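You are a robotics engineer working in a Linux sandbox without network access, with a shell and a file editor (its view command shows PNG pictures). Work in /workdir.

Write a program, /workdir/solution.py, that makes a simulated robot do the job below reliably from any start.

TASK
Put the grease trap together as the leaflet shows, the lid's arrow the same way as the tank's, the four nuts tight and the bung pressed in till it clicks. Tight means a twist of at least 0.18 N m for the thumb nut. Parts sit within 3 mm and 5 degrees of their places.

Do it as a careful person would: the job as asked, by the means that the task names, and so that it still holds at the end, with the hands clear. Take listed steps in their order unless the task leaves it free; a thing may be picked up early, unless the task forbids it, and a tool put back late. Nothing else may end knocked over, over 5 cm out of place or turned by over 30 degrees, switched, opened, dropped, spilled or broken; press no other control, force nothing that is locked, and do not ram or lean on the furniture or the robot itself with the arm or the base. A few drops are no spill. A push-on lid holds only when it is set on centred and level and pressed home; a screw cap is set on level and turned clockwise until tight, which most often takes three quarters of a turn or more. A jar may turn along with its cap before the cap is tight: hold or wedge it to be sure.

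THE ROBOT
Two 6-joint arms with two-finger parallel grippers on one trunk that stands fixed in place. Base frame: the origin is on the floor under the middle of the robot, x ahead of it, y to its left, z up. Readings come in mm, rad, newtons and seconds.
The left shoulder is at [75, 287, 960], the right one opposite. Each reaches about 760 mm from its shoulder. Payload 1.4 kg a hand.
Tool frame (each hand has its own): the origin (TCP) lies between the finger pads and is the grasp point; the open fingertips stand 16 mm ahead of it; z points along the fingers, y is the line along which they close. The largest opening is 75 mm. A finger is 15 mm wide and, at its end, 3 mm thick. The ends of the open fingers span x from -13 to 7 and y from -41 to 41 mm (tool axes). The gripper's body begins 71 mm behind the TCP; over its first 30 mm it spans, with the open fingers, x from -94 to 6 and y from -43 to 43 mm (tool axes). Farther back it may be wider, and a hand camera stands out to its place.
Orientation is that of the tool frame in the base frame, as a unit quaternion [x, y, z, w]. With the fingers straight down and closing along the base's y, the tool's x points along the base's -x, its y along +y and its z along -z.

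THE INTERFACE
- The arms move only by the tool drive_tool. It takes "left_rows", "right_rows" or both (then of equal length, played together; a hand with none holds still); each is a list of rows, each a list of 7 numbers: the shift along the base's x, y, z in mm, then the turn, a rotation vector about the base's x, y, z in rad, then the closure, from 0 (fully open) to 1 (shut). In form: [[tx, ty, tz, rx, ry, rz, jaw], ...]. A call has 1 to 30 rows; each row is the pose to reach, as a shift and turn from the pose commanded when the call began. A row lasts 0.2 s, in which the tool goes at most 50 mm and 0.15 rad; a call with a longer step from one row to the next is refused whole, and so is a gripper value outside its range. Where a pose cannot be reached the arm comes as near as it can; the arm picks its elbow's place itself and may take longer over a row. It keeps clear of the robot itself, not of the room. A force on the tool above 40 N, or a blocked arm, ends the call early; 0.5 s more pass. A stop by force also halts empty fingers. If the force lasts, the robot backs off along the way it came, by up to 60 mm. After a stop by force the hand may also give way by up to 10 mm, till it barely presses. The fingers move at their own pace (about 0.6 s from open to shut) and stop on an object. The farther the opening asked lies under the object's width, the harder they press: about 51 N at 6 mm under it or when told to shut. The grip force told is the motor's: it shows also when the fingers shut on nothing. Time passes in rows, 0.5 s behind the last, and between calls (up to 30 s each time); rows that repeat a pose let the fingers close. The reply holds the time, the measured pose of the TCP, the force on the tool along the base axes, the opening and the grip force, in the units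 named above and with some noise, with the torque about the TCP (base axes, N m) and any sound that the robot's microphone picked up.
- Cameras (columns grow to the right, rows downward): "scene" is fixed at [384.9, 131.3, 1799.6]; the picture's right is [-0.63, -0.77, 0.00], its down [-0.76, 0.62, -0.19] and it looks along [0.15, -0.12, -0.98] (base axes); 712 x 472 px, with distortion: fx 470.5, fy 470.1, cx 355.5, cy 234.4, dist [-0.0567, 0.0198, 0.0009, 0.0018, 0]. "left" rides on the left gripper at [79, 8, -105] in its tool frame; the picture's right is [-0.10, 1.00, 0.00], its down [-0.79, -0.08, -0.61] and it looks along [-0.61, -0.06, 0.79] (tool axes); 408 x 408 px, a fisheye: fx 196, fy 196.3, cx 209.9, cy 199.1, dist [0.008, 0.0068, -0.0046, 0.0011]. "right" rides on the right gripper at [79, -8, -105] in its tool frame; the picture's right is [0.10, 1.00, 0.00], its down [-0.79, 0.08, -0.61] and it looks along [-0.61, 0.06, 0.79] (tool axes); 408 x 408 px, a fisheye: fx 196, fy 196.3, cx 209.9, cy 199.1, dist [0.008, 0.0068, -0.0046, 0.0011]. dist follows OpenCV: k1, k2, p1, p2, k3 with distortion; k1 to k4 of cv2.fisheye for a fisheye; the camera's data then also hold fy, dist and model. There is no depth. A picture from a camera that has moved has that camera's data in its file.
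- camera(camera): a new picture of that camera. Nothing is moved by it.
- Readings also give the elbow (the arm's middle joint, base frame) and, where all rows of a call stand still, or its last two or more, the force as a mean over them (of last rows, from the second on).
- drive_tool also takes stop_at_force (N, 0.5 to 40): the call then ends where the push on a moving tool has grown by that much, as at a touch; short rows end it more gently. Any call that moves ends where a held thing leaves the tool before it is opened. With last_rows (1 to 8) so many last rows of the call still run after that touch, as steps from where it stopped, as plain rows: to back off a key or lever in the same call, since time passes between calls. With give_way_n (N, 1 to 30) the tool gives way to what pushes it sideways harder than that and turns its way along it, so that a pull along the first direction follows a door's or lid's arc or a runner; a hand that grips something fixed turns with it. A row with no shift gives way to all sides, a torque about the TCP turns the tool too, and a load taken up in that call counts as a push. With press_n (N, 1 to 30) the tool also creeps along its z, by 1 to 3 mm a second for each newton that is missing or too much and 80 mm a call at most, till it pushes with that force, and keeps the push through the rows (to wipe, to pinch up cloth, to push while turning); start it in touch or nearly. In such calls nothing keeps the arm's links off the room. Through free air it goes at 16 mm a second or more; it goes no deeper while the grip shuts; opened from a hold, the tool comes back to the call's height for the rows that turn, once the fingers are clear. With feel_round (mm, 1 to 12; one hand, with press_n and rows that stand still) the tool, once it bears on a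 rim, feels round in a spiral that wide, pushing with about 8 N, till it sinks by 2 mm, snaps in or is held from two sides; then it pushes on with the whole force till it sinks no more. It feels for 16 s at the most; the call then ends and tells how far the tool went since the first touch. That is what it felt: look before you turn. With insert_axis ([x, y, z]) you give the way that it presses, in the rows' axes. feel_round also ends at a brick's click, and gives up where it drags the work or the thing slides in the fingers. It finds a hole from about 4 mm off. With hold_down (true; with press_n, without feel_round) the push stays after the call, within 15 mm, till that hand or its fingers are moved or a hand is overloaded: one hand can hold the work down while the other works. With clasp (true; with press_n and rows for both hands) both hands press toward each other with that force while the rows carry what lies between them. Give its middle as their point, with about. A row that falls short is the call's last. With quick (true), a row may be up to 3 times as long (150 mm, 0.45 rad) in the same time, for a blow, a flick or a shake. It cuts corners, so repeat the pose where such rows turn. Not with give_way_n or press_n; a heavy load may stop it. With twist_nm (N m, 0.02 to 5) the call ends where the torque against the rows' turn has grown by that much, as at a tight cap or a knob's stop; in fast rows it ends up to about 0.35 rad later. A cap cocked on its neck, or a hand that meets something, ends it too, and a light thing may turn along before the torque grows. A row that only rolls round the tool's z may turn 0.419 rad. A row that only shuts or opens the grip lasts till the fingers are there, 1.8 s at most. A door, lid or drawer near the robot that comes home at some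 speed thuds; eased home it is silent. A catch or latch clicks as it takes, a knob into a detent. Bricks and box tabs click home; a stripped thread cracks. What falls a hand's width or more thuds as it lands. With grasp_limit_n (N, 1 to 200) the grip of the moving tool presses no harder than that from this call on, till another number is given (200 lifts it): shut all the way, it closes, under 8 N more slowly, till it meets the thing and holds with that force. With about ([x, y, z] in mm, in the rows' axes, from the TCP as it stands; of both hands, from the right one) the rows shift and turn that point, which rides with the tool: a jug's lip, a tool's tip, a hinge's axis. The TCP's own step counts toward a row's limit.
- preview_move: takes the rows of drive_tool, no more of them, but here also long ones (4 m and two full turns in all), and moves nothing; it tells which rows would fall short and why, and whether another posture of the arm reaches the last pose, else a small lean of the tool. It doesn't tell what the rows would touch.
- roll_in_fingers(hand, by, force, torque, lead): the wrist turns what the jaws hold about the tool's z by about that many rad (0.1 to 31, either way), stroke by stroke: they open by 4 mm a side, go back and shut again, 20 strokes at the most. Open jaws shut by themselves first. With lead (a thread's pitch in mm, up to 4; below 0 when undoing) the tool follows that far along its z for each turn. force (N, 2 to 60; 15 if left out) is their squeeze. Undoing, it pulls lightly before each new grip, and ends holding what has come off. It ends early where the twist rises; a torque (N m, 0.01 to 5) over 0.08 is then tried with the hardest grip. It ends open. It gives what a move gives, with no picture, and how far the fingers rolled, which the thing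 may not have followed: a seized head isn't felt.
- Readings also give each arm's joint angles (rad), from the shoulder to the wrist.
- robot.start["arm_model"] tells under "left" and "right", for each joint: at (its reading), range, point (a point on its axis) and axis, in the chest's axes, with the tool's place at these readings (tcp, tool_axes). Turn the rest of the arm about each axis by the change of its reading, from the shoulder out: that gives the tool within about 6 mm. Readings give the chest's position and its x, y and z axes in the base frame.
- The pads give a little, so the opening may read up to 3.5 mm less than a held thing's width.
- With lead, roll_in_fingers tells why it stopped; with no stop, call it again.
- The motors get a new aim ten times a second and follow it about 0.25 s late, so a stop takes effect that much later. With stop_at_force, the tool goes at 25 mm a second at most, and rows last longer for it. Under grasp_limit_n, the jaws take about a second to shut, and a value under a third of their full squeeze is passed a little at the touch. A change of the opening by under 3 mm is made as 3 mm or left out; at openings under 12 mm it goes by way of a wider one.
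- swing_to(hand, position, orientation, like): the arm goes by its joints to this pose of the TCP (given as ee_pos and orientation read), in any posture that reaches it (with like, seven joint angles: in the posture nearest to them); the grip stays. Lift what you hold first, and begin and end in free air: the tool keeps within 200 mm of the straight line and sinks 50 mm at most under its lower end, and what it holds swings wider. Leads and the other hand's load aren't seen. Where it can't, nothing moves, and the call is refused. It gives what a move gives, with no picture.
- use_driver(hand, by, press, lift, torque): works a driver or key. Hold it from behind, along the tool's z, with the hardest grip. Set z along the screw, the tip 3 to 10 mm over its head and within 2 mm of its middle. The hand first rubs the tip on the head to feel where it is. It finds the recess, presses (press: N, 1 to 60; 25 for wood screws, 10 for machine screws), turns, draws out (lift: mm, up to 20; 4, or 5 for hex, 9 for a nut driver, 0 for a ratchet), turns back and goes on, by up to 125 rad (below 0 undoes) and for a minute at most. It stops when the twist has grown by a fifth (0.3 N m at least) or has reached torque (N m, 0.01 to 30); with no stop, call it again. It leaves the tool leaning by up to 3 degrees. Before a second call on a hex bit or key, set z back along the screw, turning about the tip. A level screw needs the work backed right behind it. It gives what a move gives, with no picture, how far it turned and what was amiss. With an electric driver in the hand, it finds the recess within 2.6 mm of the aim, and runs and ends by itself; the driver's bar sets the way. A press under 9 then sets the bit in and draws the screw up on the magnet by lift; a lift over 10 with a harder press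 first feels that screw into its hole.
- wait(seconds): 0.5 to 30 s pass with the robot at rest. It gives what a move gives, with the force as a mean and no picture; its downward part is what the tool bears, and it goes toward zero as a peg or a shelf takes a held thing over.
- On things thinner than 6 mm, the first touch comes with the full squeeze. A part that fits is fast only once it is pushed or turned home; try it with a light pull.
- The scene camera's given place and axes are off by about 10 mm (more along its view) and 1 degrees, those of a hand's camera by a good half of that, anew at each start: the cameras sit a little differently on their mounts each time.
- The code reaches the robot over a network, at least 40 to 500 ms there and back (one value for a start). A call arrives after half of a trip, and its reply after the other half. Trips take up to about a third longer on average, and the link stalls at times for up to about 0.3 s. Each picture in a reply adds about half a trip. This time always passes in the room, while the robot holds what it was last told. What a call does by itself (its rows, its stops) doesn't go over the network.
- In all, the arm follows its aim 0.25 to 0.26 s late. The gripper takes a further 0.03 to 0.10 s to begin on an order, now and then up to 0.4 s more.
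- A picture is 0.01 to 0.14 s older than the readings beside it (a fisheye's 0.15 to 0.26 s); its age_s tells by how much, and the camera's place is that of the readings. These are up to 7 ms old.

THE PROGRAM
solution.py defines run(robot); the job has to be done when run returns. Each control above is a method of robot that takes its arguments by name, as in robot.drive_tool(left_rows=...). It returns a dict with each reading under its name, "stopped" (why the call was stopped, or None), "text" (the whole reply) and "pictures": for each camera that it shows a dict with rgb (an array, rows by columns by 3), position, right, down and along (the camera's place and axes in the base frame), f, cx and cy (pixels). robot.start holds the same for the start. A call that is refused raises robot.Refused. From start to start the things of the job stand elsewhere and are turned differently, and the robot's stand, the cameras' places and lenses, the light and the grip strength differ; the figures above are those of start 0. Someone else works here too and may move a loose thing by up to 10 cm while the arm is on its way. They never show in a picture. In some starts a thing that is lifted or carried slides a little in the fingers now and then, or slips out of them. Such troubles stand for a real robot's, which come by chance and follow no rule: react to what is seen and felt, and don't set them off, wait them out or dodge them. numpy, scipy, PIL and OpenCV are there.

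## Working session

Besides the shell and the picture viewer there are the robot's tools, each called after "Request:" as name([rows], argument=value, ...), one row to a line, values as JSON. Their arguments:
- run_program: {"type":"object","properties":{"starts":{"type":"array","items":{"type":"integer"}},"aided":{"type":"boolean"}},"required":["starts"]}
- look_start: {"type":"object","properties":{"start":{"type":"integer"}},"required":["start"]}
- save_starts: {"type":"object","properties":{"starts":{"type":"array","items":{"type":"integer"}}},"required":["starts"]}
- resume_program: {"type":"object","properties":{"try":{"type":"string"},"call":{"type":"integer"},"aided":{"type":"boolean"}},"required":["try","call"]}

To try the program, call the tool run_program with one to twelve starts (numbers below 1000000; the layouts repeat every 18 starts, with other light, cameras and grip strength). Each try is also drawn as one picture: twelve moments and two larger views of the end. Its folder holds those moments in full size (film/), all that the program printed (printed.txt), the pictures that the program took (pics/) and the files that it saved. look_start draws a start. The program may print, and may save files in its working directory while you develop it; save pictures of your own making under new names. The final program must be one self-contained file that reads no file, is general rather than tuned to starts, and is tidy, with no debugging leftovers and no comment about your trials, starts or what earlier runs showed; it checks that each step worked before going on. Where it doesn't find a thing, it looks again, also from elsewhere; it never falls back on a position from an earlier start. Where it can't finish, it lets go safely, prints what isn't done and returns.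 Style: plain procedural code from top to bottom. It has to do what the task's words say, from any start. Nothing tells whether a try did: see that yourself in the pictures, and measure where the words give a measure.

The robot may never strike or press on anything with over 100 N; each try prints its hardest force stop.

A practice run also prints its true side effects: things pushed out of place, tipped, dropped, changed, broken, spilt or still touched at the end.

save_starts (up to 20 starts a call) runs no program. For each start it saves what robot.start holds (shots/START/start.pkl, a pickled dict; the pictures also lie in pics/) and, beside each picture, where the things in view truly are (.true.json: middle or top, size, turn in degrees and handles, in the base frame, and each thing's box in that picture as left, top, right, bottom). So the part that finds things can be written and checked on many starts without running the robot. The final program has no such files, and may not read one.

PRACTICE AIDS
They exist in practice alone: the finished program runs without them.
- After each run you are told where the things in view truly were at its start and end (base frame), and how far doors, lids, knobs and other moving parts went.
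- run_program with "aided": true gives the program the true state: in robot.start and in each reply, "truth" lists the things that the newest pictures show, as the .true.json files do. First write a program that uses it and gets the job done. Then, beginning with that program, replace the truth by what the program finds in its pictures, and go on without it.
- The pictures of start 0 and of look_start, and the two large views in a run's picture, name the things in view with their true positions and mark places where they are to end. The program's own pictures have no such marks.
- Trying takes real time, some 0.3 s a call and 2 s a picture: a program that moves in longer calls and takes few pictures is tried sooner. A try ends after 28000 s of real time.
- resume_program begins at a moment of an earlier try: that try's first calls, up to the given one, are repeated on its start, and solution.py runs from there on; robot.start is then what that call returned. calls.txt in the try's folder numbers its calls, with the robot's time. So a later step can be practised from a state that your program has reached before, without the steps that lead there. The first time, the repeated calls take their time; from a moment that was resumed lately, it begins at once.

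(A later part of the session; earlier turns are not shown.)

```bash
cd /workdir && cat src/a_math.py src/b_shapes.py src/d_things.py
```

```text
"""Assembles the grease trap: screen, baffle, weir, strainer, pipe, lid, four thumb nuts, bung.

Lengths are in mm, angles in rad, poses are 4 x 4 matrices.  Every thing is found by fitting the
edges of its known shape to the pictures.  One Kalman filter holds the poses of the things and the
errors of the arms and cameras, so each picture also makes the next move more exact.
"""
from itertools import product

import cv2
import numpy as np
from scipy.ndimage import gaussian_filter1d
from scipy.spatial import ConvexHull
from scipy.spatial.transform import Rotation

DEG = np.pi / 180
UP = np.array([0., 0., 1.])
RANDOM = np.random.default_rng(1)


# ---------------------------------------------------------------- poses

def rot_x(a):
    c, s = np.cos(a), np.sin(a)
    return np.array([[1, 0, 0], [0, c, -s], [0, s, c]])


def rot_y(a):
    c, s = np.cos(a), np.sin(a)
    return np.array([[c, 0, s], [0, 1, 0], [-s, 0, c]])


def rot_z(a):
    c, s = np.cos(a), np.sin(a)
    return np.array([[c, -s, 0], [s, c, 0], [0, 0, 1]])


def pose(p=(0, 0, 0), R=np.eye(3)):
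    M = np.eye(4)
    M[:3, :3], M[:3, 3] = R, p
    return M


def inverse(M):
    return pose(-M[:3, :3].T @ M[:3, 3], M[:3, :3].T)


def apply(M, points):
    return np.asarray(points, float) @ M[:3, :3].T + M[:3, 3]


def nudge(v):
    """The pose that shifts by v[:3] and turns by the rotation vector v[3:]."""
    return pose(v[:3], cv2.Rodrigues(np.array(v[3:6], float))[0])


def turn_vector(R):
    return Rotation.from_matrix(R).as_rotvec()


def between(A, B):
    """The nudge, in the axes of A, that takes A to B."""
    M = inverse(A) @ B
    return np.r_[M[:3, 3], turn_vector(M[:3, :3])]


def unit(v):
    return v / (np.linalg.norm(v, axis=-1, keepdims=True) + 1e-12)


def heading(v):
    return np.arctan2(v[1], v[0])


# ---------------------------------------------------------------- shapes
# A shape has edge samples, to be found in pictures, and convex solids, which hide and obstruct.
# Sample columns: point, tangent, normals of both faces, widths of both faces, length, kind, colour.

SHARP, SMOOTH, PRINTED = 0, 1, 2
ANY, RED, ORANGE = (0, 0, 0), (1, -.6, -.4), (.8, 0, -.8)
YELLOW, BLUE, DARK = (.5, .5, -1), (-1, 0, 1), (-.58, -.58, -.58)


def edge(a, b, n1, n2, w1, w2, kind, colour):
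    length = np.linalg.norm(b - a)
    count = int(length / 2.03) + 1
    points = a + np.outer((np.arange(count) + .5) / count, b - a)
    rest = np.r_[(b - a) / length, n1, n2, w1, w2, length / count, kind, colour]
    return np.hstack([points, np.tile(rest, (count, 1))])


def rectangle(x0, x1, y0, y1, radius=0):
    corners = []
    for k, (x, y) in enumerate([(x1 - radius, y1 - radius), (x0 + radius, y1 - radius),
                                (x0 + radius, y0 + radius), (x1 - radius, y0 + radius)]):
        for a in (k + np.linspace(0, 1, 6 if radius else 1)) * np.pi / 2:
            corners.append((x + radius * np.cos(a), y + radius * np.sin(a)))
    return np.array(corners)


def circle(radius, x=0, y=0, sides=28):
    a = np.arange(sides) * 2 * np.pi / sides
    return np.c_[x + radius * np.cos(a), y + radius * np.sin(a)]


def outline_edges(outline, z0, z1, colour=ANY, top=True, bottom=True, upright=True, rim=99):
    """Edges of an upright prism; a clockwise outline is a hole, and z0 == z1 is a printed mark."""
    ring = np.c_[outline, np.zeros(len(outline))]
    along = np.roll(ring, -1, 0) - ring
    size = np.linalg.norm(along, axis=1)
    out = np.cross(unit(along), UP)
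    rim = min(rim, np.ptp(outline, axis=0).min())
    parts = []
    for k, a in enumerate(ring):
        b = a + along[k]
        if top:
            kind = PRINTED if z0 == z1 else SHARP
            parts.append(edge(a + z1 * UP, b + z1 * UP, UP, out[k], rim, z1 - z0, kind, colour))
        if bottom and z1 > z0:
            parts.append(edge(a + z0 * UP, b + z0 * UP, -UP, out[k], rim, z1 - z0, SHARP, colour))
        if upright and z1 > z0:
            kind = SMOOTH if out[k] @ out[k - 1] > .8 else SHARP
            parts.append(edge(a + z0 * UP, a + z1 * UP, out[k - 1], out[k], size[k - 1], size[k], kind, colour))
    return np.vstack(parts)


def hull(points):
    planes = ConvexHull(points).equations
    return planes[np.unique(planes.round(4), axis=0, return_index=True)[1]]


def block(outline, z0, z1):
    return hull([(x, y, z) for x, y in outline for z in (z0, z1)])


def shape(edges=(), solids=()):
    return {"edges": np.vstack([np.zeros((0, 19)), *edges]), "solids": list(solids)}


def prism(outline, z0, z1, colour=ANY, **which):
    return shape([outline_edges(outline, z0, z1, colour, **which)],
                 [block(outline[::2] if len(outline) > 20 else outline, z0, z1)])


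def mark(outline, z, colour=ANY):
    return shape([outline_edges(outline, z, z, colour)])


def rim(outline, z0, z1, width=99):
    return shape([outline_edges(outline[::-1], z0, z1, bottom=False, upright=False, rim=width)])


def walls(x0, y0, x1, y1, z0, z1):
    """Four solids that leave the middle, 2 * x0 by 2 * y0, free."""
    return shape(solids=[block(rectangle(*r), z0, z1) for r in
                         [(x0, x1, -y1, y1), (-x1, -x0, -y1, y1), (-x1, x1, y0, y1), (-x1, x1, -y1, -y0)]])


def plate(height, colour=ANY):
    """A thin plate; its corners count several times, as they alone show its height when it is seen edge-on."""
    part = prism(rectangle(-1.5, 1.5, -60.8, 60.8), 0, height, colour)
    edges = part["edges"]
    corners = edges[abs(edges[:, 3]) > .9] * np.r_[0, np.ones(13), 2, np.ones(4)]
    return shape([edges, *[corners] * 3], part["solids"])


def placed(M, part):
    edges, R = part["edges"].copy(), M[:3, :3]
    edges[:, :12] = (edges[:, :12].reshape(-1, 3) @ R.T).reshape(-1, 12)
    edges[:, :3] += M[:3, 3]
    return shape([edges], [planes @ inverse(M) for planes in part["solids"]])


def joined(*parts):
    return shape([p["edges"] for p in parts], [s for p in parts for s in p["solids"]])


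# ---------------------------------------------------------------- the things of the job
# Each frame has its origin in the middle of the thing's underside; the arrows of tank and lid are +x.

FLANGE_TOP, STUD_TOP, RIB_TOP, TANK_FLOOR, SPIGOT_TOP, LID_THICKNESS = 114, 132, 106, 18, 38, 6
WALL = np.array([109, 64])
STUDS = [(-108, 74), (108, 74), (108, -74), (-108, -74)]
SLOT_X = {"screen": -35, "baffle": 10, "weir": 55}
PLATE_HEIGHT = {"screen": 90, "baffle": 92, "weir": 72}
RACK_X = {"screen": 290, "baffle": 190, "weir": 240}
STRAINER_X, SPIGOT_X, BUNG_HOLE_X, BUNG_PLUG, THREAD_PITCH = -73, 84, 80, 6.2, 1
NUTS = ["nut 1", "nut 2", "nut 3", "nut 4"]
FACING_FRONT = rot_x(90 * DEG)
LID_LABEL = mark(rectangle(-60.2, 60.2, -60.2, -29.9), LID_THICKNESS, YELLOW)

SHAPES = {
    "trunk": prism(rectangle(-110, 185, -455, 455), 815, 880),  # the plate under the arms, well grown
    "board": joined(mark(rectangle(-359.5, 359.5, -139.3, 139.3, 8), 0),
                    shape(solids=[block(rectangle(-360, 360, -140, 140), -12, 0), block(circle(13, 115, -105, 12), 0, 4)]),
                    shape(solids=[block(rectangle(x - 8, x + 8, 4, 128), 0, 17) for x in RACK_X.values()])),
    "tank": joined(
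        mark(rectangle(-122, 122, -86, 86, 8), FLANGE_TOP),
        rim(rectangle(-107, 107, -62, 62), TANK_FLOOR, FLANGE_TOP, 15),
        walls(107, 62, 122, 86, FLANGE_TOP - 3, FLANGE_TOP),
        walls(107, 62, 109.5, 64.5, 14, FLANGE_TOP - 2),
        shape([outline_edges(rectangle(-109.2, 109.2, -64, 64), 13, FLANGE_TOP - 3, top=False)],
              [block(rectangle(-108, 108, -63, 63), 14, TANK_FLOOR)]),
        placed(pose((0, -65.2, 0), FACING_FRONT), mark(rectangle(-60, 60, 58.9, 88.6), 0, YELLOW)),
        placed(pose((0, 0, 84), rot_y(-90 * DEG)), prism(circle(19.8), 109.5, 132)),
        placed(pose((0, 0, 40), rot_y(90 * DEG)), prism(circle(19.3), 109.5, 132.3, DARK)),
        shape(solids=[block(rectangle(x - 5, x + 5, y - 5, y + 5), TANK_FLOOR, RIB_TOP)
                      for x in SLOT_X.values() for y in (-57, 57)]),
        prism(circle(10.3, SPIGOT_X), TANK_FLOOR, SPIGOT_TOP, bottom=False),
        *[prism(circle(2.8, x, y, 16), FLANGE_TOP, STUD_TOP) for x, y in STUDS]),
    "screen": joined(plate(PLATE_HEIGHT["screen"]),
                     *[placed(pose(R=rot_z(turn) @ rot_y(-90 * DEG)), mark(rectangle(11, 81, -51, 51), 1.5))
                       for turn in (0, np.pi)]),
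    "baffle": plate(PLATE_HEIGHT["baffle"], BLUE),
    "weir": plate(PLATE_HEIGHT["weir"], YELLOW),
    "strainer": joined(shape([outline_edges(rectangle(-57.6, 57.6, -28.6, 28.6), 0, 78, rim=2.5)]),
                       rim(rectangle(-55.2, 55.2, -26, 26), 0, 78, 2.5),
                       shape(solids=[block(rectangle(-57.6, 57.6, -28.6, 28.6), 0, 78)]),
                       prism(rectangle(-5.8, 5.8, -25.5, 25.5), 78, 91.5, bottom=False)),
    "pipe": joined(prism(circle(13.9), 0, 80), rim(circle(10.9), 0, 80, 3)),
    "lid": joined(prism(rectangle(-121.8, 121.8, -85.8, 85.8, 8), 0, LID_THICKNESS),
                  prism(rectangle(-38.5, 38.5, -7.3, 7.3), LID_THICKNESS, 31.6),
                  LID_LABEL,
                  rim(circle(11.3, BUNG_HOLE_X), 0, LID_THICKNESS),
                  *[rim(circle(3.5, x, y, 12), 0, LID_THICKNESS) for x, y in STUDS]),
    "bung": joined(prism(circle(9.1), .5, BUNG_PLUG, ORANGE, top=False, upright=False),
                   prism(circle(14.4), BUNG_PLUG, 10.5, ORANGE), prism(circle(8.5), 10.5, 24, bottom=False)),
    **{nut: joined(prism(circle(13.25), 5.5, 18, RED), prism(circle(7.8), 0, 5.5, RED, top=False),
                   mark(circle(3, sides=12), 18, DARK)) for nut in NUTS},
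}

# Where the parts board keeps each part.  This only tells where to look first.
BOARD_PLACE = {"tank": pose((0, 42, 0)), "strainer": pose((215, -75, 0)), "pipe": pose((325, -75, 0)),
               "lid": pose((-262, 0, 0), rot_z(90 * DEG)), "bung": pose((115, -105, 1)),
               **{name: pose((x, 66, 0)) for name, x in RACK_X.items()},
               **{nut: pose((-125 + 60 * k, -105, 0)) for k, nut in enumerate(NUTS)}}
# Free places on the board, to set a part down for a new grip.
SPARE_PLACE = {**BOARD_PLACE, "pipe": pose((275, -75, 0)), "bung": pose((65, -100, 0))}
# The places in the tank's frame, as the leaflet shows them.
GOAL = {"strainer": pose((STRAINER_X, 0, TANK_FLOOR), rot_z(90 * DEG)), "pipe": pose((SPIGOT_X, 0, TANK_FLOOR)),
        "lid": pose((0, 0, FLANGE_TOP)), **{name: pose((x, 0, TANK_FLOOR)) for name, x in SLOT_X.items()}}
WEIGHT = {"screen": 1.1, "baffle": .8, "weir": .8, "strainer": 1., "pipe": .3, "lid": 3., "bung": .1,
          **{nut: .1 for nut in NUTS}}  # newtons


def kit_shape(places):
    return joined(SHAPES["board"], *[placed(M, SHAPES[name]) for name, M in places.items()])


# ---------------------------------------------------------------- the arms

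HANDS = ("left", "right")
SIDE = {"left": 1, "right": -1}
JOINT_LOW = np.array([-2.583, -1.535, .035, -1.535, .035, -2.059])
JOINT_HIGH = np.array([3.019, 2.059, 3.054, 1.535, 3.106, 2.059])
STIFFNESS = np.array([80, 80, 80, 10, 10, 10.])  # N m per rad
FRICTION = np.array([5, 15, 14, 9, 8, 8.]) / 1000  # how far a joint trails its command
JERK = np.array([1.2, 2.5, 3.5, 4, 2.5, 2]) / 1000  # by how much a joint misses a small step
JOINT_SETS = np.array(list(np.ndindex(*[2] * 6)))[1:]
UPPER_ARM, FOREARM, ELBOW_KINK = 264, np.hypot(245, 60), np.arctan2(60, 245)
FLIP = np.diag([-1., 1, -1])
FULL_OPENING = 75
# A finger, from tip to root: z, outer face, and z, x, y of its slanted far edge; y counts from the pad.
FINGER = np.array([(14.8, 3., 14.8, -2.3, -.4), (6.8, 4.2, 6.8, -11.7, -.1), (-1.2, 5.5, -1.2, -19.7, .3),
                   (-13.2, 7.8, -11.2, -27.8, .7), (-25.2, 12.7, -21.2, -35.9, 1.1),
                   (-37.2, 17.5, -31.2, -44.2, 1.5), (-49.2, 22.2, -41.2, -52.9, 2.)])
FINGER_FRONT = 7.4


def shoulder(hand):
    return np.array([60, 300 * SIDE[hand], 960.])


def arm_chain(hand, q):
    """The tool's pose, and a point on and the direction of each joint's axis."""
    s = SIDE[hand]
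    R0 = rot_z(-s * q[0])
    R1 = R0 @ rot_y(q[1])
    R2 = R1 @ rot_y(q[2] - np.pi / 2)
    R3 = R2 @ rot_y(q[3] - np.pi / 2)
    R4 = R3 @ rot_x(s * (q[4] - np.pi / 2))
    R5 = R4 @ rot_z(s * q[5])
    points = np.cumsum([shoulder(hand), R0 @ (20, 0, 0), R1 @ (0, 0, UPPER_ARM), R2 @ (245, 0, 60),
                        R3 @ (0, 0, -74), np.zeros(3)], axis=0)
    axes = np.array([-s * UP, R0[:, 1], R0[:, 1], R0[:, 1], s * R3[:, 0], s * R4[:, 2]])
    return pose(points[5] + R5 @ (-44, 0, -166.3), R5 @ FLIP), points, axes


def arm_jacobian(hand, q, point=None):
    """Shift of a point (the TCP if none) and turn of the tool for each joint's turn, in base axes."""
    tool, points, axes = arm_chain(hand, q)
    return np.hstack([np.cross(axes, (tool[:3, 3] if point is None else point) - points), axes]).T


def arm_joints(hand, tool, least_bend=0.):
    """The joint angles for a tool pose, and how far the arm must stretch (516 at the most)."""
    s = SIDE[hand]
    wrist = apply(tool, (-44, 0, -166.3)) - shoulder(hand)
    bearing = heading(wrist)
    M = rot_z(-bearing) @ tool[:3, :3] @ FLIP
    pitch = np.arctan2(M[0, 2], M[2, 2])
    x, z = np.hypot(wrist[0], wrist[1]) - 20 + 74 * np.sin(pitch), wrist[2] + 74 * np.cos(pitch)
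    stretch = np.hypot(x, z)
    cosine = (stretch ** 2 - UPPER_ARM ** 2 - FOREARM ** 2) / (2 * UPPER_ARM * FOREARM)
    bend = np.arccos(np.clip(cosine, -1, np.cos(least_bend)))
    lift = np.arctan2(x, z) - np.arctan2(FOREARM * np.sin(bend), UPPER_ARM + FOREARM * np.cos(bend))
    return np.array([-s * bearing, lift, bend + ELBOW_KINK, pitch + np.pi - lift - bend - ELBOW_KINK,
                     np.pi / 2 - s * np.arcsin(np.clip(M[1, 2], -1, 1)), s * np.arctan2(M[1, 0], M[1, 1])]), stretch


def own_weight_torque(hand, q):
    tool, points, axes = arm_chain(hand, q)
    middles = np.vstack([points[0], (points[1:4] + points[2:5]) / 2, points[5], apply(tool, (-44, 0, -90))])
    weights = np.array([0, 14.4, 9.8, 4.6, 3.9, 7.8]) / 1000
    levers = np.triu(np.ones((6, 6))) * weights @ middles - points * np.cumsum(weights[::-1])[::-1, None]
    return (np.cross(levers, -UP) * axes).sum(1)


def tool_axes(bearing, tilt):
    """Fingers tilted from straight down toward the bearing, closing level, with the camera behind."""
    return rot_z(bearing) @ rot_y(-tilt) @ FLIP


def finger_outline(opening):
    """The fingers' edges as the hand's camera sees them."""
    edges, front = [], np.array([1., 0, 0])
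    for s in (1, -1):
        out = np.array([0, s, 0.])
        outer = np.c_[np.full(7, FINGER_FRONT), s * (opening / 2 + FINGER[:, 1]), FINGER[:, 0]]
        far = np.c_[FINGER[:, 3], s * (opening / 2 + FINGER[:, 4]), FINGER[:, 2]]
        tip = np.array([FINGER_FRONT, far[0, 1], far[0, 2]])
        edges += [edge(a, b, front, out, 9, 9, PRINTED, ANY) for a, b in zip([tip, *outer], outer)]
        edges += [edge(a, b, -out, -front, 9, 9, PRINTED, ANY) for a, b in zip([tip, *far[:-2]], far)]
    return shape(edges)


def gripper_solids(opening):
    """What hides things from the hand's own camera, a little grown."""
    solids = [block(rectangle(-100, 11, -50, 50), -200, -62), block(rectangle(-100, 11, -62, 62), -75, -56)]
    sections = [(17, 4.5, -4), (-13, 9.5, -32), (-56, 27, -72)]
    for s in (1, -1):
        for pair in zip(sections, sections[1:]):
            solids.append(hull([(x, s * (opening / 2 + y), z) for z, thick, far in pair
                                for x in (far, 9) for y in (-1, thick)]))
    return solids


def arm_solids(hand, q):
    """What an arm hides from the scene camera, well grown."""
    tool, points, _ = arm_chain(hand, q)
    spine = [*points[1:5], apply(tool, (-20, 0, -40)), apply(tool, (70, 0, -120))]
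    cube = 55 * (2 * np.array(list(np.ndindex(2, 2, 2))) - 1)
    return [hull(np.vstack([a + cube, b + cube])) for a, b in zip(spine, spine[1:])]


def spread_points(corners, step):
    """Points about `step` apart on all lines between the given corners."""
    corners = np.array(corners, float)
    return np.vstack([np.linspace(a, b, int(np.linalg.norm(b - a) / step) + 2)
                      for k, a in enumerate(corners) for b in corners[:k]])


def finger_points():
    points = []
    for z in np.r_[16:-47:-3.5, -53:-72:-9]:
        far = np.interp(-z, np.r_[-FINGER[:4, 2], 46], np.r_[FINGER[:4, 3], -92])
        thick = np.interp(-z, -FINGER[:, 0], FINGER[:, 1])
        points += [(x, y, z) for x in np.linspace(far, FINGER_FRONT, 5 + int(-far / 30)) for y in (0, thick)]
    return np.array(points)


def body_points():
    """Points on the gripper's body, its motors, the camera and the camera's rod."""
    ring = circle(1, sides=10)
    camera = [(90 + 16 * np.cos(a), y, -127 + 16 * np.sin(a)) for a in np.arange(4) * 90 * DEG for y in (-20, -7, 7, 20)]
    return np.vstack([spread_points([(x, y, z) for x in (-94, 6) for y in (-43, 43)], 9) for z in (-71, -86, -101)]
                     + [np.c_[ring * r + (-44, 0), np.full(10, z)] for r, z in ((31, -125), (40, -150), (45, -185))]
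                     + [camera, np.linspace((-15, 0, -126), (75, 0, -126), 12)])


FINGER_POINTS, BODY_POINTS = finger_points(), body_points()
```

```bash
cd /workdir && cat src/c_vision.py src/f_motion.py
```

```text
# ---------------------------------------------------------------- edges in pictures

def camera_pose(picture):
    u, _, v = np.linalg.svd(np.column_stack([picture["right"], picture["down"], picture["along"]]))
    return pose(picture["position"], u @ v)


def project(picture, X):
    """Pixels of points given in the camera's frame."""
    k = picture["dist"]
    if picture.get("model") == "fisheye":
        r = np.hypot(X[..., 0], X[..., 1]) + 1e-9
        t = np.arctan2(r, X[..., 2])
        s = t * np.polyval([k[3], k[2], k[1], k[0], 1], t * t) / r
        x, y = X[..., 0] * s, X[..., 1] * s
    else:
        a, b = X[..., 0] / X[..., 2], X[..., 1] / X[..., 2]
        r2 = a * a + b * b
        s = np.polyval([k[4], k[1], k[0], 1], r2)
        x = a * s + 2 * k[2] * a * b + k[3] * (r2 + 2 * a * a)
        y = b * s + k[2] * (r2 + 2 * b * b) + 2 * k[3] * a * b
    return np.stack([picture["cx"] + picture["f"] * x, picture["cy"] + picture["fy"] * y], -1)


def hidden(points, solids, margin):
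    """Which points (camera frame) lie behind one of the solids, grown by the margin."""
    if not solids or not len(points):
        return np.zeros(len(points), bool)
    planes = np.vstack(solids)
    first = np.cumsum([0] + [len(s) for s in solids[:-1]])
    slope = points @ planes[:, :3].T + 1e-9
    t = (margin - planes[:, 3]) / slope
    enter = np.maximum.reduceat(np.where(slope < 0, t, 0), first, axis=1)
    leave = np.minimum.reduceat(np.where(slope > 0, t, 1), first, axis=1)
    return (enter < leave).any(1)


def in_picture(picture, X, uv, border=6):
    height, width = picture["rgb"].shape[:2]
    inside = (uv > border).all(-1) & (uv < (width - border, height - border)).all(-1)
    if picture.get("model") == "fisheye":
        return inside & (np.hypot(uv[..., 0] - picture["cx"], uv[..., 1] - picture["cy"]) < 1.09 * picture["f"])
    return inside & (X[..., 2] > 0)


def visible_samples(picture, part, M, blockers, spacing=3.):
    """The samples of a shape at pose M (camera frame) that should show, about `spacing` pixels apart."""
    seen = placed(M, part)
    e = seen["edges"]
    X, kind = e[:, :3], e[:, 15]
    sight, scale = -unit(X), picture["f"] / np.linalg.norm(X, axis=1)
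    face1, face2 = (sight * e[:, 6:9]).sum(1), (sight * e[:, 9:12]).sum(1)
    contour = np.where(kind == PRINTED, face1 > .08, face1 * face2 < 0)
    crease = (kind == SHARP) & (np.minimum(face1 * e[:, 12], face2 * e[:, 13]) * scale > 2.5)
    uv = project(picture, X)
    step = (project(picture, X + .1 * e[:, 3:6]) - uv) * 10
    pixels = np.linalg.norm(step, axis=1) * e[:, 14]
    ids = np.flatnonzero((contour | crease) & in_picture(picture, X, uv))
    ids = ids[np.diff(np.floor(np.cumsum(pixels[ids]) / spacing), prepend=0) > 0]
    ids = ids[~hidden(X[ids], seen["solids"], -.25)]
    ids = ids[~hidden(X[ids], blockers, 0)]
    normal = unit(step[ids]) @ [[0, 1], [-1, 0]]
    outward = np.where(kind[ids, None] == PRINTED, 0, e[ids, 6:9]) + e[ids, 9:12]
    normal *= np.sign(((project(picture, X[ids] + .1 * outward) - uv[ids]) * normal).sum(1) + 1e-12)[:, None]
    jacobian = np.stack([((project(picture, apply(M @ nudge(d), part["edges"][ids, :3])) - uv[ids]) * normal).sum(1)
                         for d in np.eye(6) * 1e-4], 1) * 1e4
    return {"ids": ids, "uv": uv[ids], "normal": normal, "jacobian": jacobian,
            "colour": e[ids, 16:19] * contour[ids, None], "weight": np.where(contour[ids], 1, .6)}


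def edge_peaks(picture, samples, reach):
    """Offsets (pixels) and strengths of the edges that cross each sample's normal."""
    if "float" not in picture:
        picture["float"] = picture["rgb"].astype(np.float32)
    r = np.arange(-reach - 3, reach + 3.01, .5)
    normal = samples["normal"][:, None]
    line = samples["uv"][:, None] + r[:, None] * normal
    profile = 0
    for k in (-1.6, -.55, .55, 1.6):
        at = (line + k * normal @ [[0, 1], [-1, 0]]).astype(np.float32)
        profile = profile + cv2.remap(picture["float"], at, None, cv2.INTER_LINEAR, borderMode=cv2.BORDER_REPLICATE) / 4
    slope = gaussian_filter1d(profile, 1.3, axis=1, order=1) * 2
    signed = np.maximum(-(slope * samples["colour"][:, None]).sum(2), 0)
    e = np.where(samples["colour"].any(1)[:, None], signed, np.linalg.norm(slope, axis=2))
    before, here, after = e[:, 5:-7], e[:, 6:-6], e[:, 7:-5]
    peak = (here > before) & (here >= after)
    offset = r[6:-6] + np.where(peak, .25 * (after - before) / (2 * here - before - after + 1e-6), 0)
    strongest = cv2.dilate(e, np.ones((1, 17), np.uint8))[:, 6:-6]
    strength = peak * here ** 2 / (here ** 2 + 5. ** 2) * np.sqrt(here / (strongest + 1e-6))
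    order = np.argsort(-strength, axis=1)[:, :3 + reach // 2]
    return np.take_along_axis(offset, order, 1), np.take_along_axis(strength, order, 1)


def edge_odds(offset, strength, shift, blur, reach):
    """How much likelier than clutter each peak is for a sample that lies `shift` along its normal."""
    clutter = (strength.sum(-1, keepdims=True) + 1) / (2 * reach + 6)
    return strength * np.exp(-.5 * ((offset - shift) / blur) ** 2) / (2.5 * blur * clutter)


def search_edges(picture, samples, mean, cov):
    """Tries many nudges around the expected one and gives the best few that differ."""
    J = samples["jacobian"]
    spread = np.sqrt(np.quantile(((J @ cov) * J).sum(1), .97))
    reach = int(np.clip(3.5 * spread + 3, 5, 60))
    offset, strength = edge_peaks(picture, samples, reach)
    grid = np.arange(-reach, reach + .01, .5)
    prior, metric, worth = np.linalg.inv(cov), J.T @ J / len(J), min(.3, 60 / len(J))
    tries = mean + np.vstack([np.zeros(6), RANDOM.multivariate_normal(np.zeros(6), 1.5 * cov, 3000)])
    blur = max(spread / 4, 1.2)
    for level in range(12):
        odds = edge_odds(offset[:, None], strength[:, None], grid[None, :, None], blur, reach).sum(2)
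        table = np.pad(np.log(.4 + odds) * samples["weight"][:, None], ((0, 0), (1, 1)), constant_values=-.5)
        cells = np.clip(np.rint(2 * (tries @ J.T + reach)).astype(int) + 1, 0, len(grid) + 1)
        score = worth * table[np.arange(len(J)), cells].sum(1) - .5 * (((tries - mean) @ prior) * (tries - mean)).sum(1)
        order, best = np.argsort(-score)[:600], []
        while len(order) and len(best) < 12:
            best.append(tries[order[0]])
            apart = tries[order] - best[-1]
            order = order[((apart @ metric) * apart).sum(1) > (1.2 * blur) ** 2]
        if blur <= 1.2 and level >= 2:
            break
        local = np.linalg.inv(prior + metric / (.6 * blur) ** 2)
        steps = RANDOM.multivariate_normal(np.zeros(6), local, 120) * np.linspace(0, 1.3, 120)[:, None]
        tries = (np.array(best)[:, None] + steps).reshape(-1, 6)
        blur = max(blur * .75, 1.2)
    return best[:4]


def refine_edges(picture, part, expected, M, prior, blockers):
    """Settles the pose M on the nearest edges; None if too little of the shape shows."""
    for blurs in ((1.6, 1.3, 1.1, 1.), (.9, .8, .7, .7, .7)):
        samples = visible_samples(picture, part, M, blockers)
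        J, step = samples["jacobian"], np.zeros(6)
        if len(J) < 8:
            return None
        offset, strength = edge_peaks(picture, samples, 5)
        worth, away = min(.3, 60 / len(J)), between(expected, M)
        for blur in blurs:
            odds = edge_odds(offset, strength, (J @ step)[:, None], blur, 5)
            match = odds.sum(1) / (.4 + odds.sum(1))
            target = (odds * offset).sum(1) / (odds.sum(1) + 1e-9)
            weight = match * samples["weight"] * worth / .5 ** 2
            information = (J.T * weight) @ J
            pull = (J.T * weight) @ target
            step = np.linalg.solve(information + prior, pull - prior @ away)
        M = M @ nudge(step)
    away = between(expected, M)
    return {"pose": M, "information": information, "pull": pull - information @ step, "count": len(J),
            "match": np.average(match, weights=samples["weight"]), "samples": samples,
            "residual": target - J @ step, "matches": match,
            "score": worth * np.log(.4 + odds.sum(1)) @ samples["weight"] - .5 * away @ prior @ away}


def fit_shape(picture, part, expected, cov, blockers):
    """Finds a shape near its expected pose (camera frame); cov is that of a nudge in its own axes."""
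    samples = visible_samples(picture, part, expected, blockers, 4.)
    if len(samples["ids"]) < 8:
        return None
    prior = np.linalg.inv(cov)
    fits = [refine_edges(picture, part, expected, expected @ nudge(v), prior, blockers)
            for v in search_edges(picture, samples, np.zeros(6), cov)]
    return max(filter(None, fits), key=lambda fit: fit["score"], default=None)


# ---------------------------------------------------------------- room for the hand

def solid_table(name):
    solids = SHAPES[name]["solids"]
    corners = SHAPES[name]["edges"][:, :3]
    return (np.vstack(solids), np.cumsum([0] + [len(s) for s in solids[:-1]]),
            corners.min(0) - (40, 40, 60), corners.max(0) + 60)


SOLID_TABLES = {name: solid_table(name) for name in SHAPES}
TABLE_BELOW_BOARD = 12


def obstacles(*skip):
    """The things that stand about, each with the pose that takes the base frame into its own."""
    return {name: inverse(where(name)) for name in S.parent if name not in skip and S.parent[name] not in HANDS}


def distance(points, scene):
    """How near the points come to the things of a scene or to the table; 40 stands for far."""
    nearest = min(40, points[:, 2].min() - S.table)
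    for name, to_own in scene.items():
        planes, first, low, high = SOLID_TABLES[name]
        own = apply(to_own, points)
        own = own[((own > low) & (own < high)).all(1)]
        if len(own):
            depth = np.maximum.reduceat(own @ planes[:, :3].T + planes[:, 3], first, axis=1)
            nearest = min(nearest, depth.min())
    return nearest


def fingers_at(opening):
    one = FINGER_POINTS + (0, opening / 2, 0)
    return np.vstack([one, one * (1, -1, 1)])


def hand_points(hand):
    """Points on the hand and on what it holds, in the tool's frame."""
    name = held_by(hand)
    load = [apply(local_pose(name), SHAPES[name]["edges"][::3, :3])] if name else []
    return np.vstack([fingers_at(S.opening[hand]), BODY_POINTS, *load])


def reach_margin(hand, tool):
    """Positive if the arm reaches the pose with room to spare; roughly in mm."""
    q, stretch = true_joints(hand, tool)
    q = q - S.x[SLOTS[hand, "offset"]]
    wrist = apply(tool, (-44, 0, -166.3)) - shoulder(hand)
    return min(505 - stretch, stretch - 130, 200 * (np.minimum(q - JOINT_LOW, JOINT_HIGH - q).min() - .07),
               np.hypot(wrist[0], wrist[1]) - 130)


def leaned_into_reach(hand, tool):
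    """The pose itself, or else the pose leaned about the TCP as little as the arm needs."""
    across = np.cross(unit((tool[:3, 3] - shoulder(hand)) * (1, 1, 0)), UP)
    for degrees in sorted(np.arange(-60, 61, 1.5), key=abs):
        leaned = pose(tool[:3, 3], nudge(np.r_[0, 0, 0, across * degrees * DEG])[:3, :3] @ tool[:3, :3])
        if reach_margin(hand, leaned) >= -4:
            return leaned
    raise Trouble(f"the {hand} arm does not reach {tool[:3, 3].round()}")


def raised(tool, height):
    return pose(height * UP) @ tool


# ---------------------------------------------------------------- moving

def wanted_joints(hand, tool):
    """The readings that the joints will have when the tool truly is at the pose."""
    q = true_joints(hand, tool)[0]
    return q - joint_error(hand, q - S.x[SLOTS[hand, "offset"]], S.x, 0)


def closure(opening):
    return float(np.clip(1 - opening / FULL_OPENING, 0, 1))


def drive(hand, commands, jaws=None, **options):
    """Sends one row for each commanded set of joint angles, and more where the steps are too long."""
    jaws = [S.jaw[hand]] * len(commands) if jaws is None else jaws
    steps, last, pace = [], arm_joints(hand, S.aim[hand])[0], 3 if options.get("quick") else 1
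    for q, jaw in zip(commands, jaws):
        q = np.clip(q, JOINT_LOW + (.01, .01, .3, .01, .01, .01), JOINT_HIGH - .01)
        gap = between(arm_chain(hand, last)[0], arm_chain(hand, q)[0])
        size = max(np.linalg.norm(gap[:3]) / 44, np.linalg.norm(gap[3:]) / .135, abs(q - last).max() / .25)
        count = int(size / pace) + 1
        steps += [(arm_chain(hand, last + (q - last) * k / count)[0], jaw) for k in range(1, count + 1)]
        last = q
    while steps:
        start, rows = S.aim[hand], []
        while steps and len(rows) < 30 and np.linalg.norm(between(start, steps[0][0])[3:]) < 2.8:
            aim, jaw = steps.pop(0)
            shift, turn = aim[:3, 3] - start[:3, 3], turn_vector(aim[:3, :3] @ start[:3, :3].T)
            rows.append([float(v) for v in (*shift, *turn, jaw)])
        try:
            reply = S.robot.drive_tool(**{hand + "_rows": rows}, **options)
        except S.robot.Refused as refusal:
            raise Trouble(f"a move was refused: {refusal}")
        S.aim[hand], S.jaw[hand] = aim, jaw
        take_reply(reply)
        if reply["stopped"]:
            S.aim[hand] = arm_chain(hand, S.q[hand])[0]
            raise Trouble(f"the {hand} arm was stopped: {reply['stopped']}")


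def lead(hand, q, force=None, at=None):
    """How far the command must lie beyond the joints q to bear the load and push with a force (N)."""
    torque = -load_torque(hand, q)
    if force is not None:
        torque = torque + arm_jacobian(hand, q, at)[:3].T @ force / 1000
    return torque / STIFFNESS


def line(start, end, step):
    """Poses from start (left out) to end, with steps of at most `step` mm at the fingers or the wrist."""
    shift, turn = end[:3, 3] - start[:3, 3], turn_vector(end[:3, :3] @ start[:3, :3].T)
    count = int(max(np.linalg.norm(shift), 300 * np.linalg.norm(turn)) / step) + 1
    return [pose(start[:3, 3] + shift * f, nudge(np.r_[0, 0, 0, turn * f])[:3, :3] @ start[:3, :3])
            for f in np.arange(1, count + 1) / count]


def commands_along(hand, poses, start=None):
    """Joint commands that lead each joint by its friction in the way that it is going."""
    q = S.q[hand] if start is None else start
    drag = np.clip(trailing(hand) / FRICTION, -1, 1) * (start is None)
    commands = []
    for tool in poses:
        q, before = wanted_joints(hand, tool), q
        drag = np.clip(drag + (q - before) / .003, -1, 1)
        commands.append(q + lead(hand, q) + (.9 * FRICTION - S.x[SLOTS[hand, "backlash"]]) * drag)
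    return commands


def move(hand, tool, step=20, opening=None):
    """Goes straight to a pose, easing in at the end."""
    if opening is not None:
        S.jaw[hand] = closure(opening)
    poses = line(where(hand), tool, step)
    if len(poses) > 1:
        poses[-1:] = line(poses[-2], tool, step * .55)
    drive(hand, commands_along(hand, poses))


def miss(hand, tool, point=(0, 0, 0)):
    """How far a point of the tool is from where the pose would have it: level, in height, in angle."""
    now = where(hand)
    gap = apply(tool, point) - apply(now, point)
    return np.hypot(gap[0], gap[1]), abs(gap[2]), np.linalg.norm(between(now, tool)[3:])


def correction(J, gap):
    """The error to be expected, and the joints' turns, if a gap is closed with the joints whose columns J holds."""
    thrift = np.diag(1 / np.array([.02, .012, .012, .03, .03, .03]) ** 2)
    need = np.linalg.solve(J.T @ J + thrift, J.T @ gap)
    return np.sum((J @ need - gap) ** 2) + np.sum((J * JERK) ** 2) + need @ thrift @ need, need


def settle(hand, tool, level=1., height=2., angle=.02, point=(0, 0, 0), tries=4):
    """Corrects the joints, against their friction, till a point of the tool is near enough to its aim."""
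    for _ in range(tries):
        if (np.array(miss(hand, tool, point)) <= (level, height, angle)).all():
            return True
        q, now = S.q[hand], where(hand)
        trust = 1 / np.array([level, level, height, angle, angle, angle])
        gap = np.r_[apply(tool, point) - apply(now, point), turn_vector(tool[:3, :3] @ now[:3, :3].T)] * trust
        J = arm_jacobian(hand, q, apply(now, point)) * trust[:, None]
        need = min((correction(J * used, gap) for used in JOINT_SETS), key=lambda option: option[0])[1]
        way = np.sign(need)
        lag, slack = trailing(hand), S.x[SLOTS[hand, "backlash"]] * (np.tanh(S.lag[hand] / .003) - way)
        drag = np.where(abs(need) > .001, way * np.clip(way * lag, .8 * FRICTION, 2.5 * FRICTION) + slack, .8 * lag)
        drive(hand, [q + need + lead(hand, q) + drag])
    return bool((np.array(miss(hand, tool, point)) <= (level, height, angle)).all())


def arc(hand, start, end, step):
    """Poses from start to end that swing round the arm's base."""
    centre = shoulder(hand) * (1, 1, 0)
    a, b = (heading(M[:3, 3] - centre) for M in (start, end))
    flat = [pose(R=rot_z(-angle)) @ pose(-centre) @ M for angle, M in ((a, start), (b, end))]
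    rolls = [SIDE[hand] * arm_joints(hand, M)[0][5] for M in (start, end)]
    flat = [M @ pose(R=rot_z(roll)) for M, roll in zip(flat, rolls)]
    span = max(np.linalg.norm(end[:3, 3] - start[:3, 3]), 300 * np.linalg.norm(between(start, end)[3:]),
               300 * abs(rolls[1] - rolls[0]))
    count, turn = int(span / step) + 1, between(*flat)[3:]
    return [pose(centre, rot_z(a + f * (b - a)))
            @ pose(flat[0][:3, 3] * (1 - f) + flat[1][:3, 3] * f, flat[0][:3, :3])
            @ nudge(np.r_[0, 0, 0, turn * f]) @ pose(R=rot_z(-rolls[0] * (1 - f) - rolls[1] * f))
            for f in np.arange(1, count + 1) / count]


def way_through(poses, step):
    return [M for a, b in zip(poses, poses[1:]) if np.linalg.norm(between(a, b)) > 1 for M in line(a, b, step)]


def out_from_under(hand, tool, points):
    """The pose shifted outward as far as it takes for the hand's points to rise past the robot's trunk."""
    away = unit((tool[:3, 3] - shoulder(hand)) * (1, 1, 0))
    column = np.vstack([apply(raised(tool, height), points) for height in range(0, 121, 40)])
    shift = next((s for s in range(0, 100, 5) if distance(column + s * away, {"trunk": np.eye(4)}) > 8), 0)
    return pose(shift * away) @ tool


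def travel(hand, tool, opening=None, step=30):
    """Goes to a pose by the lowest way, up, across and down, that leaves room around hand and load."""
    start, scene, points = where(hand), obstacles(), hand_points(hand)
    if opening is not None:
        points = np.vstack([points, fingers_at(opening)])
    first, last = (out_from_under(hand, M, points) for M in (start, tool))
    for rise in range(0, 261, 20):
        top = min(start[2, 3], tool[2, 3]) + rise
        a, b = (raised(M, max(top - M[2, 3], 0)) for M in (first, last))
        across = [leaned_into_reach(hand, M) for M in arc(hand, a, b, step)]
        room = [distance(apply(M, points), scene) for M in across]
        ends = [distance(apply(M, points), scene) - 3 for M in (first, last)]
        gone = [np.array([np.linalg.norm(between(end, M) * (1, 1, 1, 150, 150, 150)) for M in across])
                for end in (a, b)]
        if (room >= np.minimum(28, np.minimum(ends[0] + .4 * gone[0], ends[1] + .4 * gone[1]))).all():
            break
    else:
        raise Trouble(f"no free way for the {hand} hand")
    up, down = way_through([start, first, a], step * .7), way_through([b, last, tool], step * .7)
    poses = [leaned_into_reach(hand, M) for M in up] + across + [leaned_into_reach(hand, M) for M in down]
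    if len(poses) > 1:
        poses[-1:] = line(poses[-2], poses[-1], step * .4)
    jaws = [S.jaw[hand] if opening is None or k < len(up) else closure(opening) for k in range(len(poses))]
    drive(hand, commands_along(hand, poses), jaws)


def set_jaws(hand, opening, force=None):
    """Opens or shuts the fingers where the hand stands."""
    options = {} if force is None else {"grasp_limit_n": force}
    drive(hand, [arm_joints(hand, S.aim[hand])[0]] * 2, [closure(opening)] * 2, **options)
```

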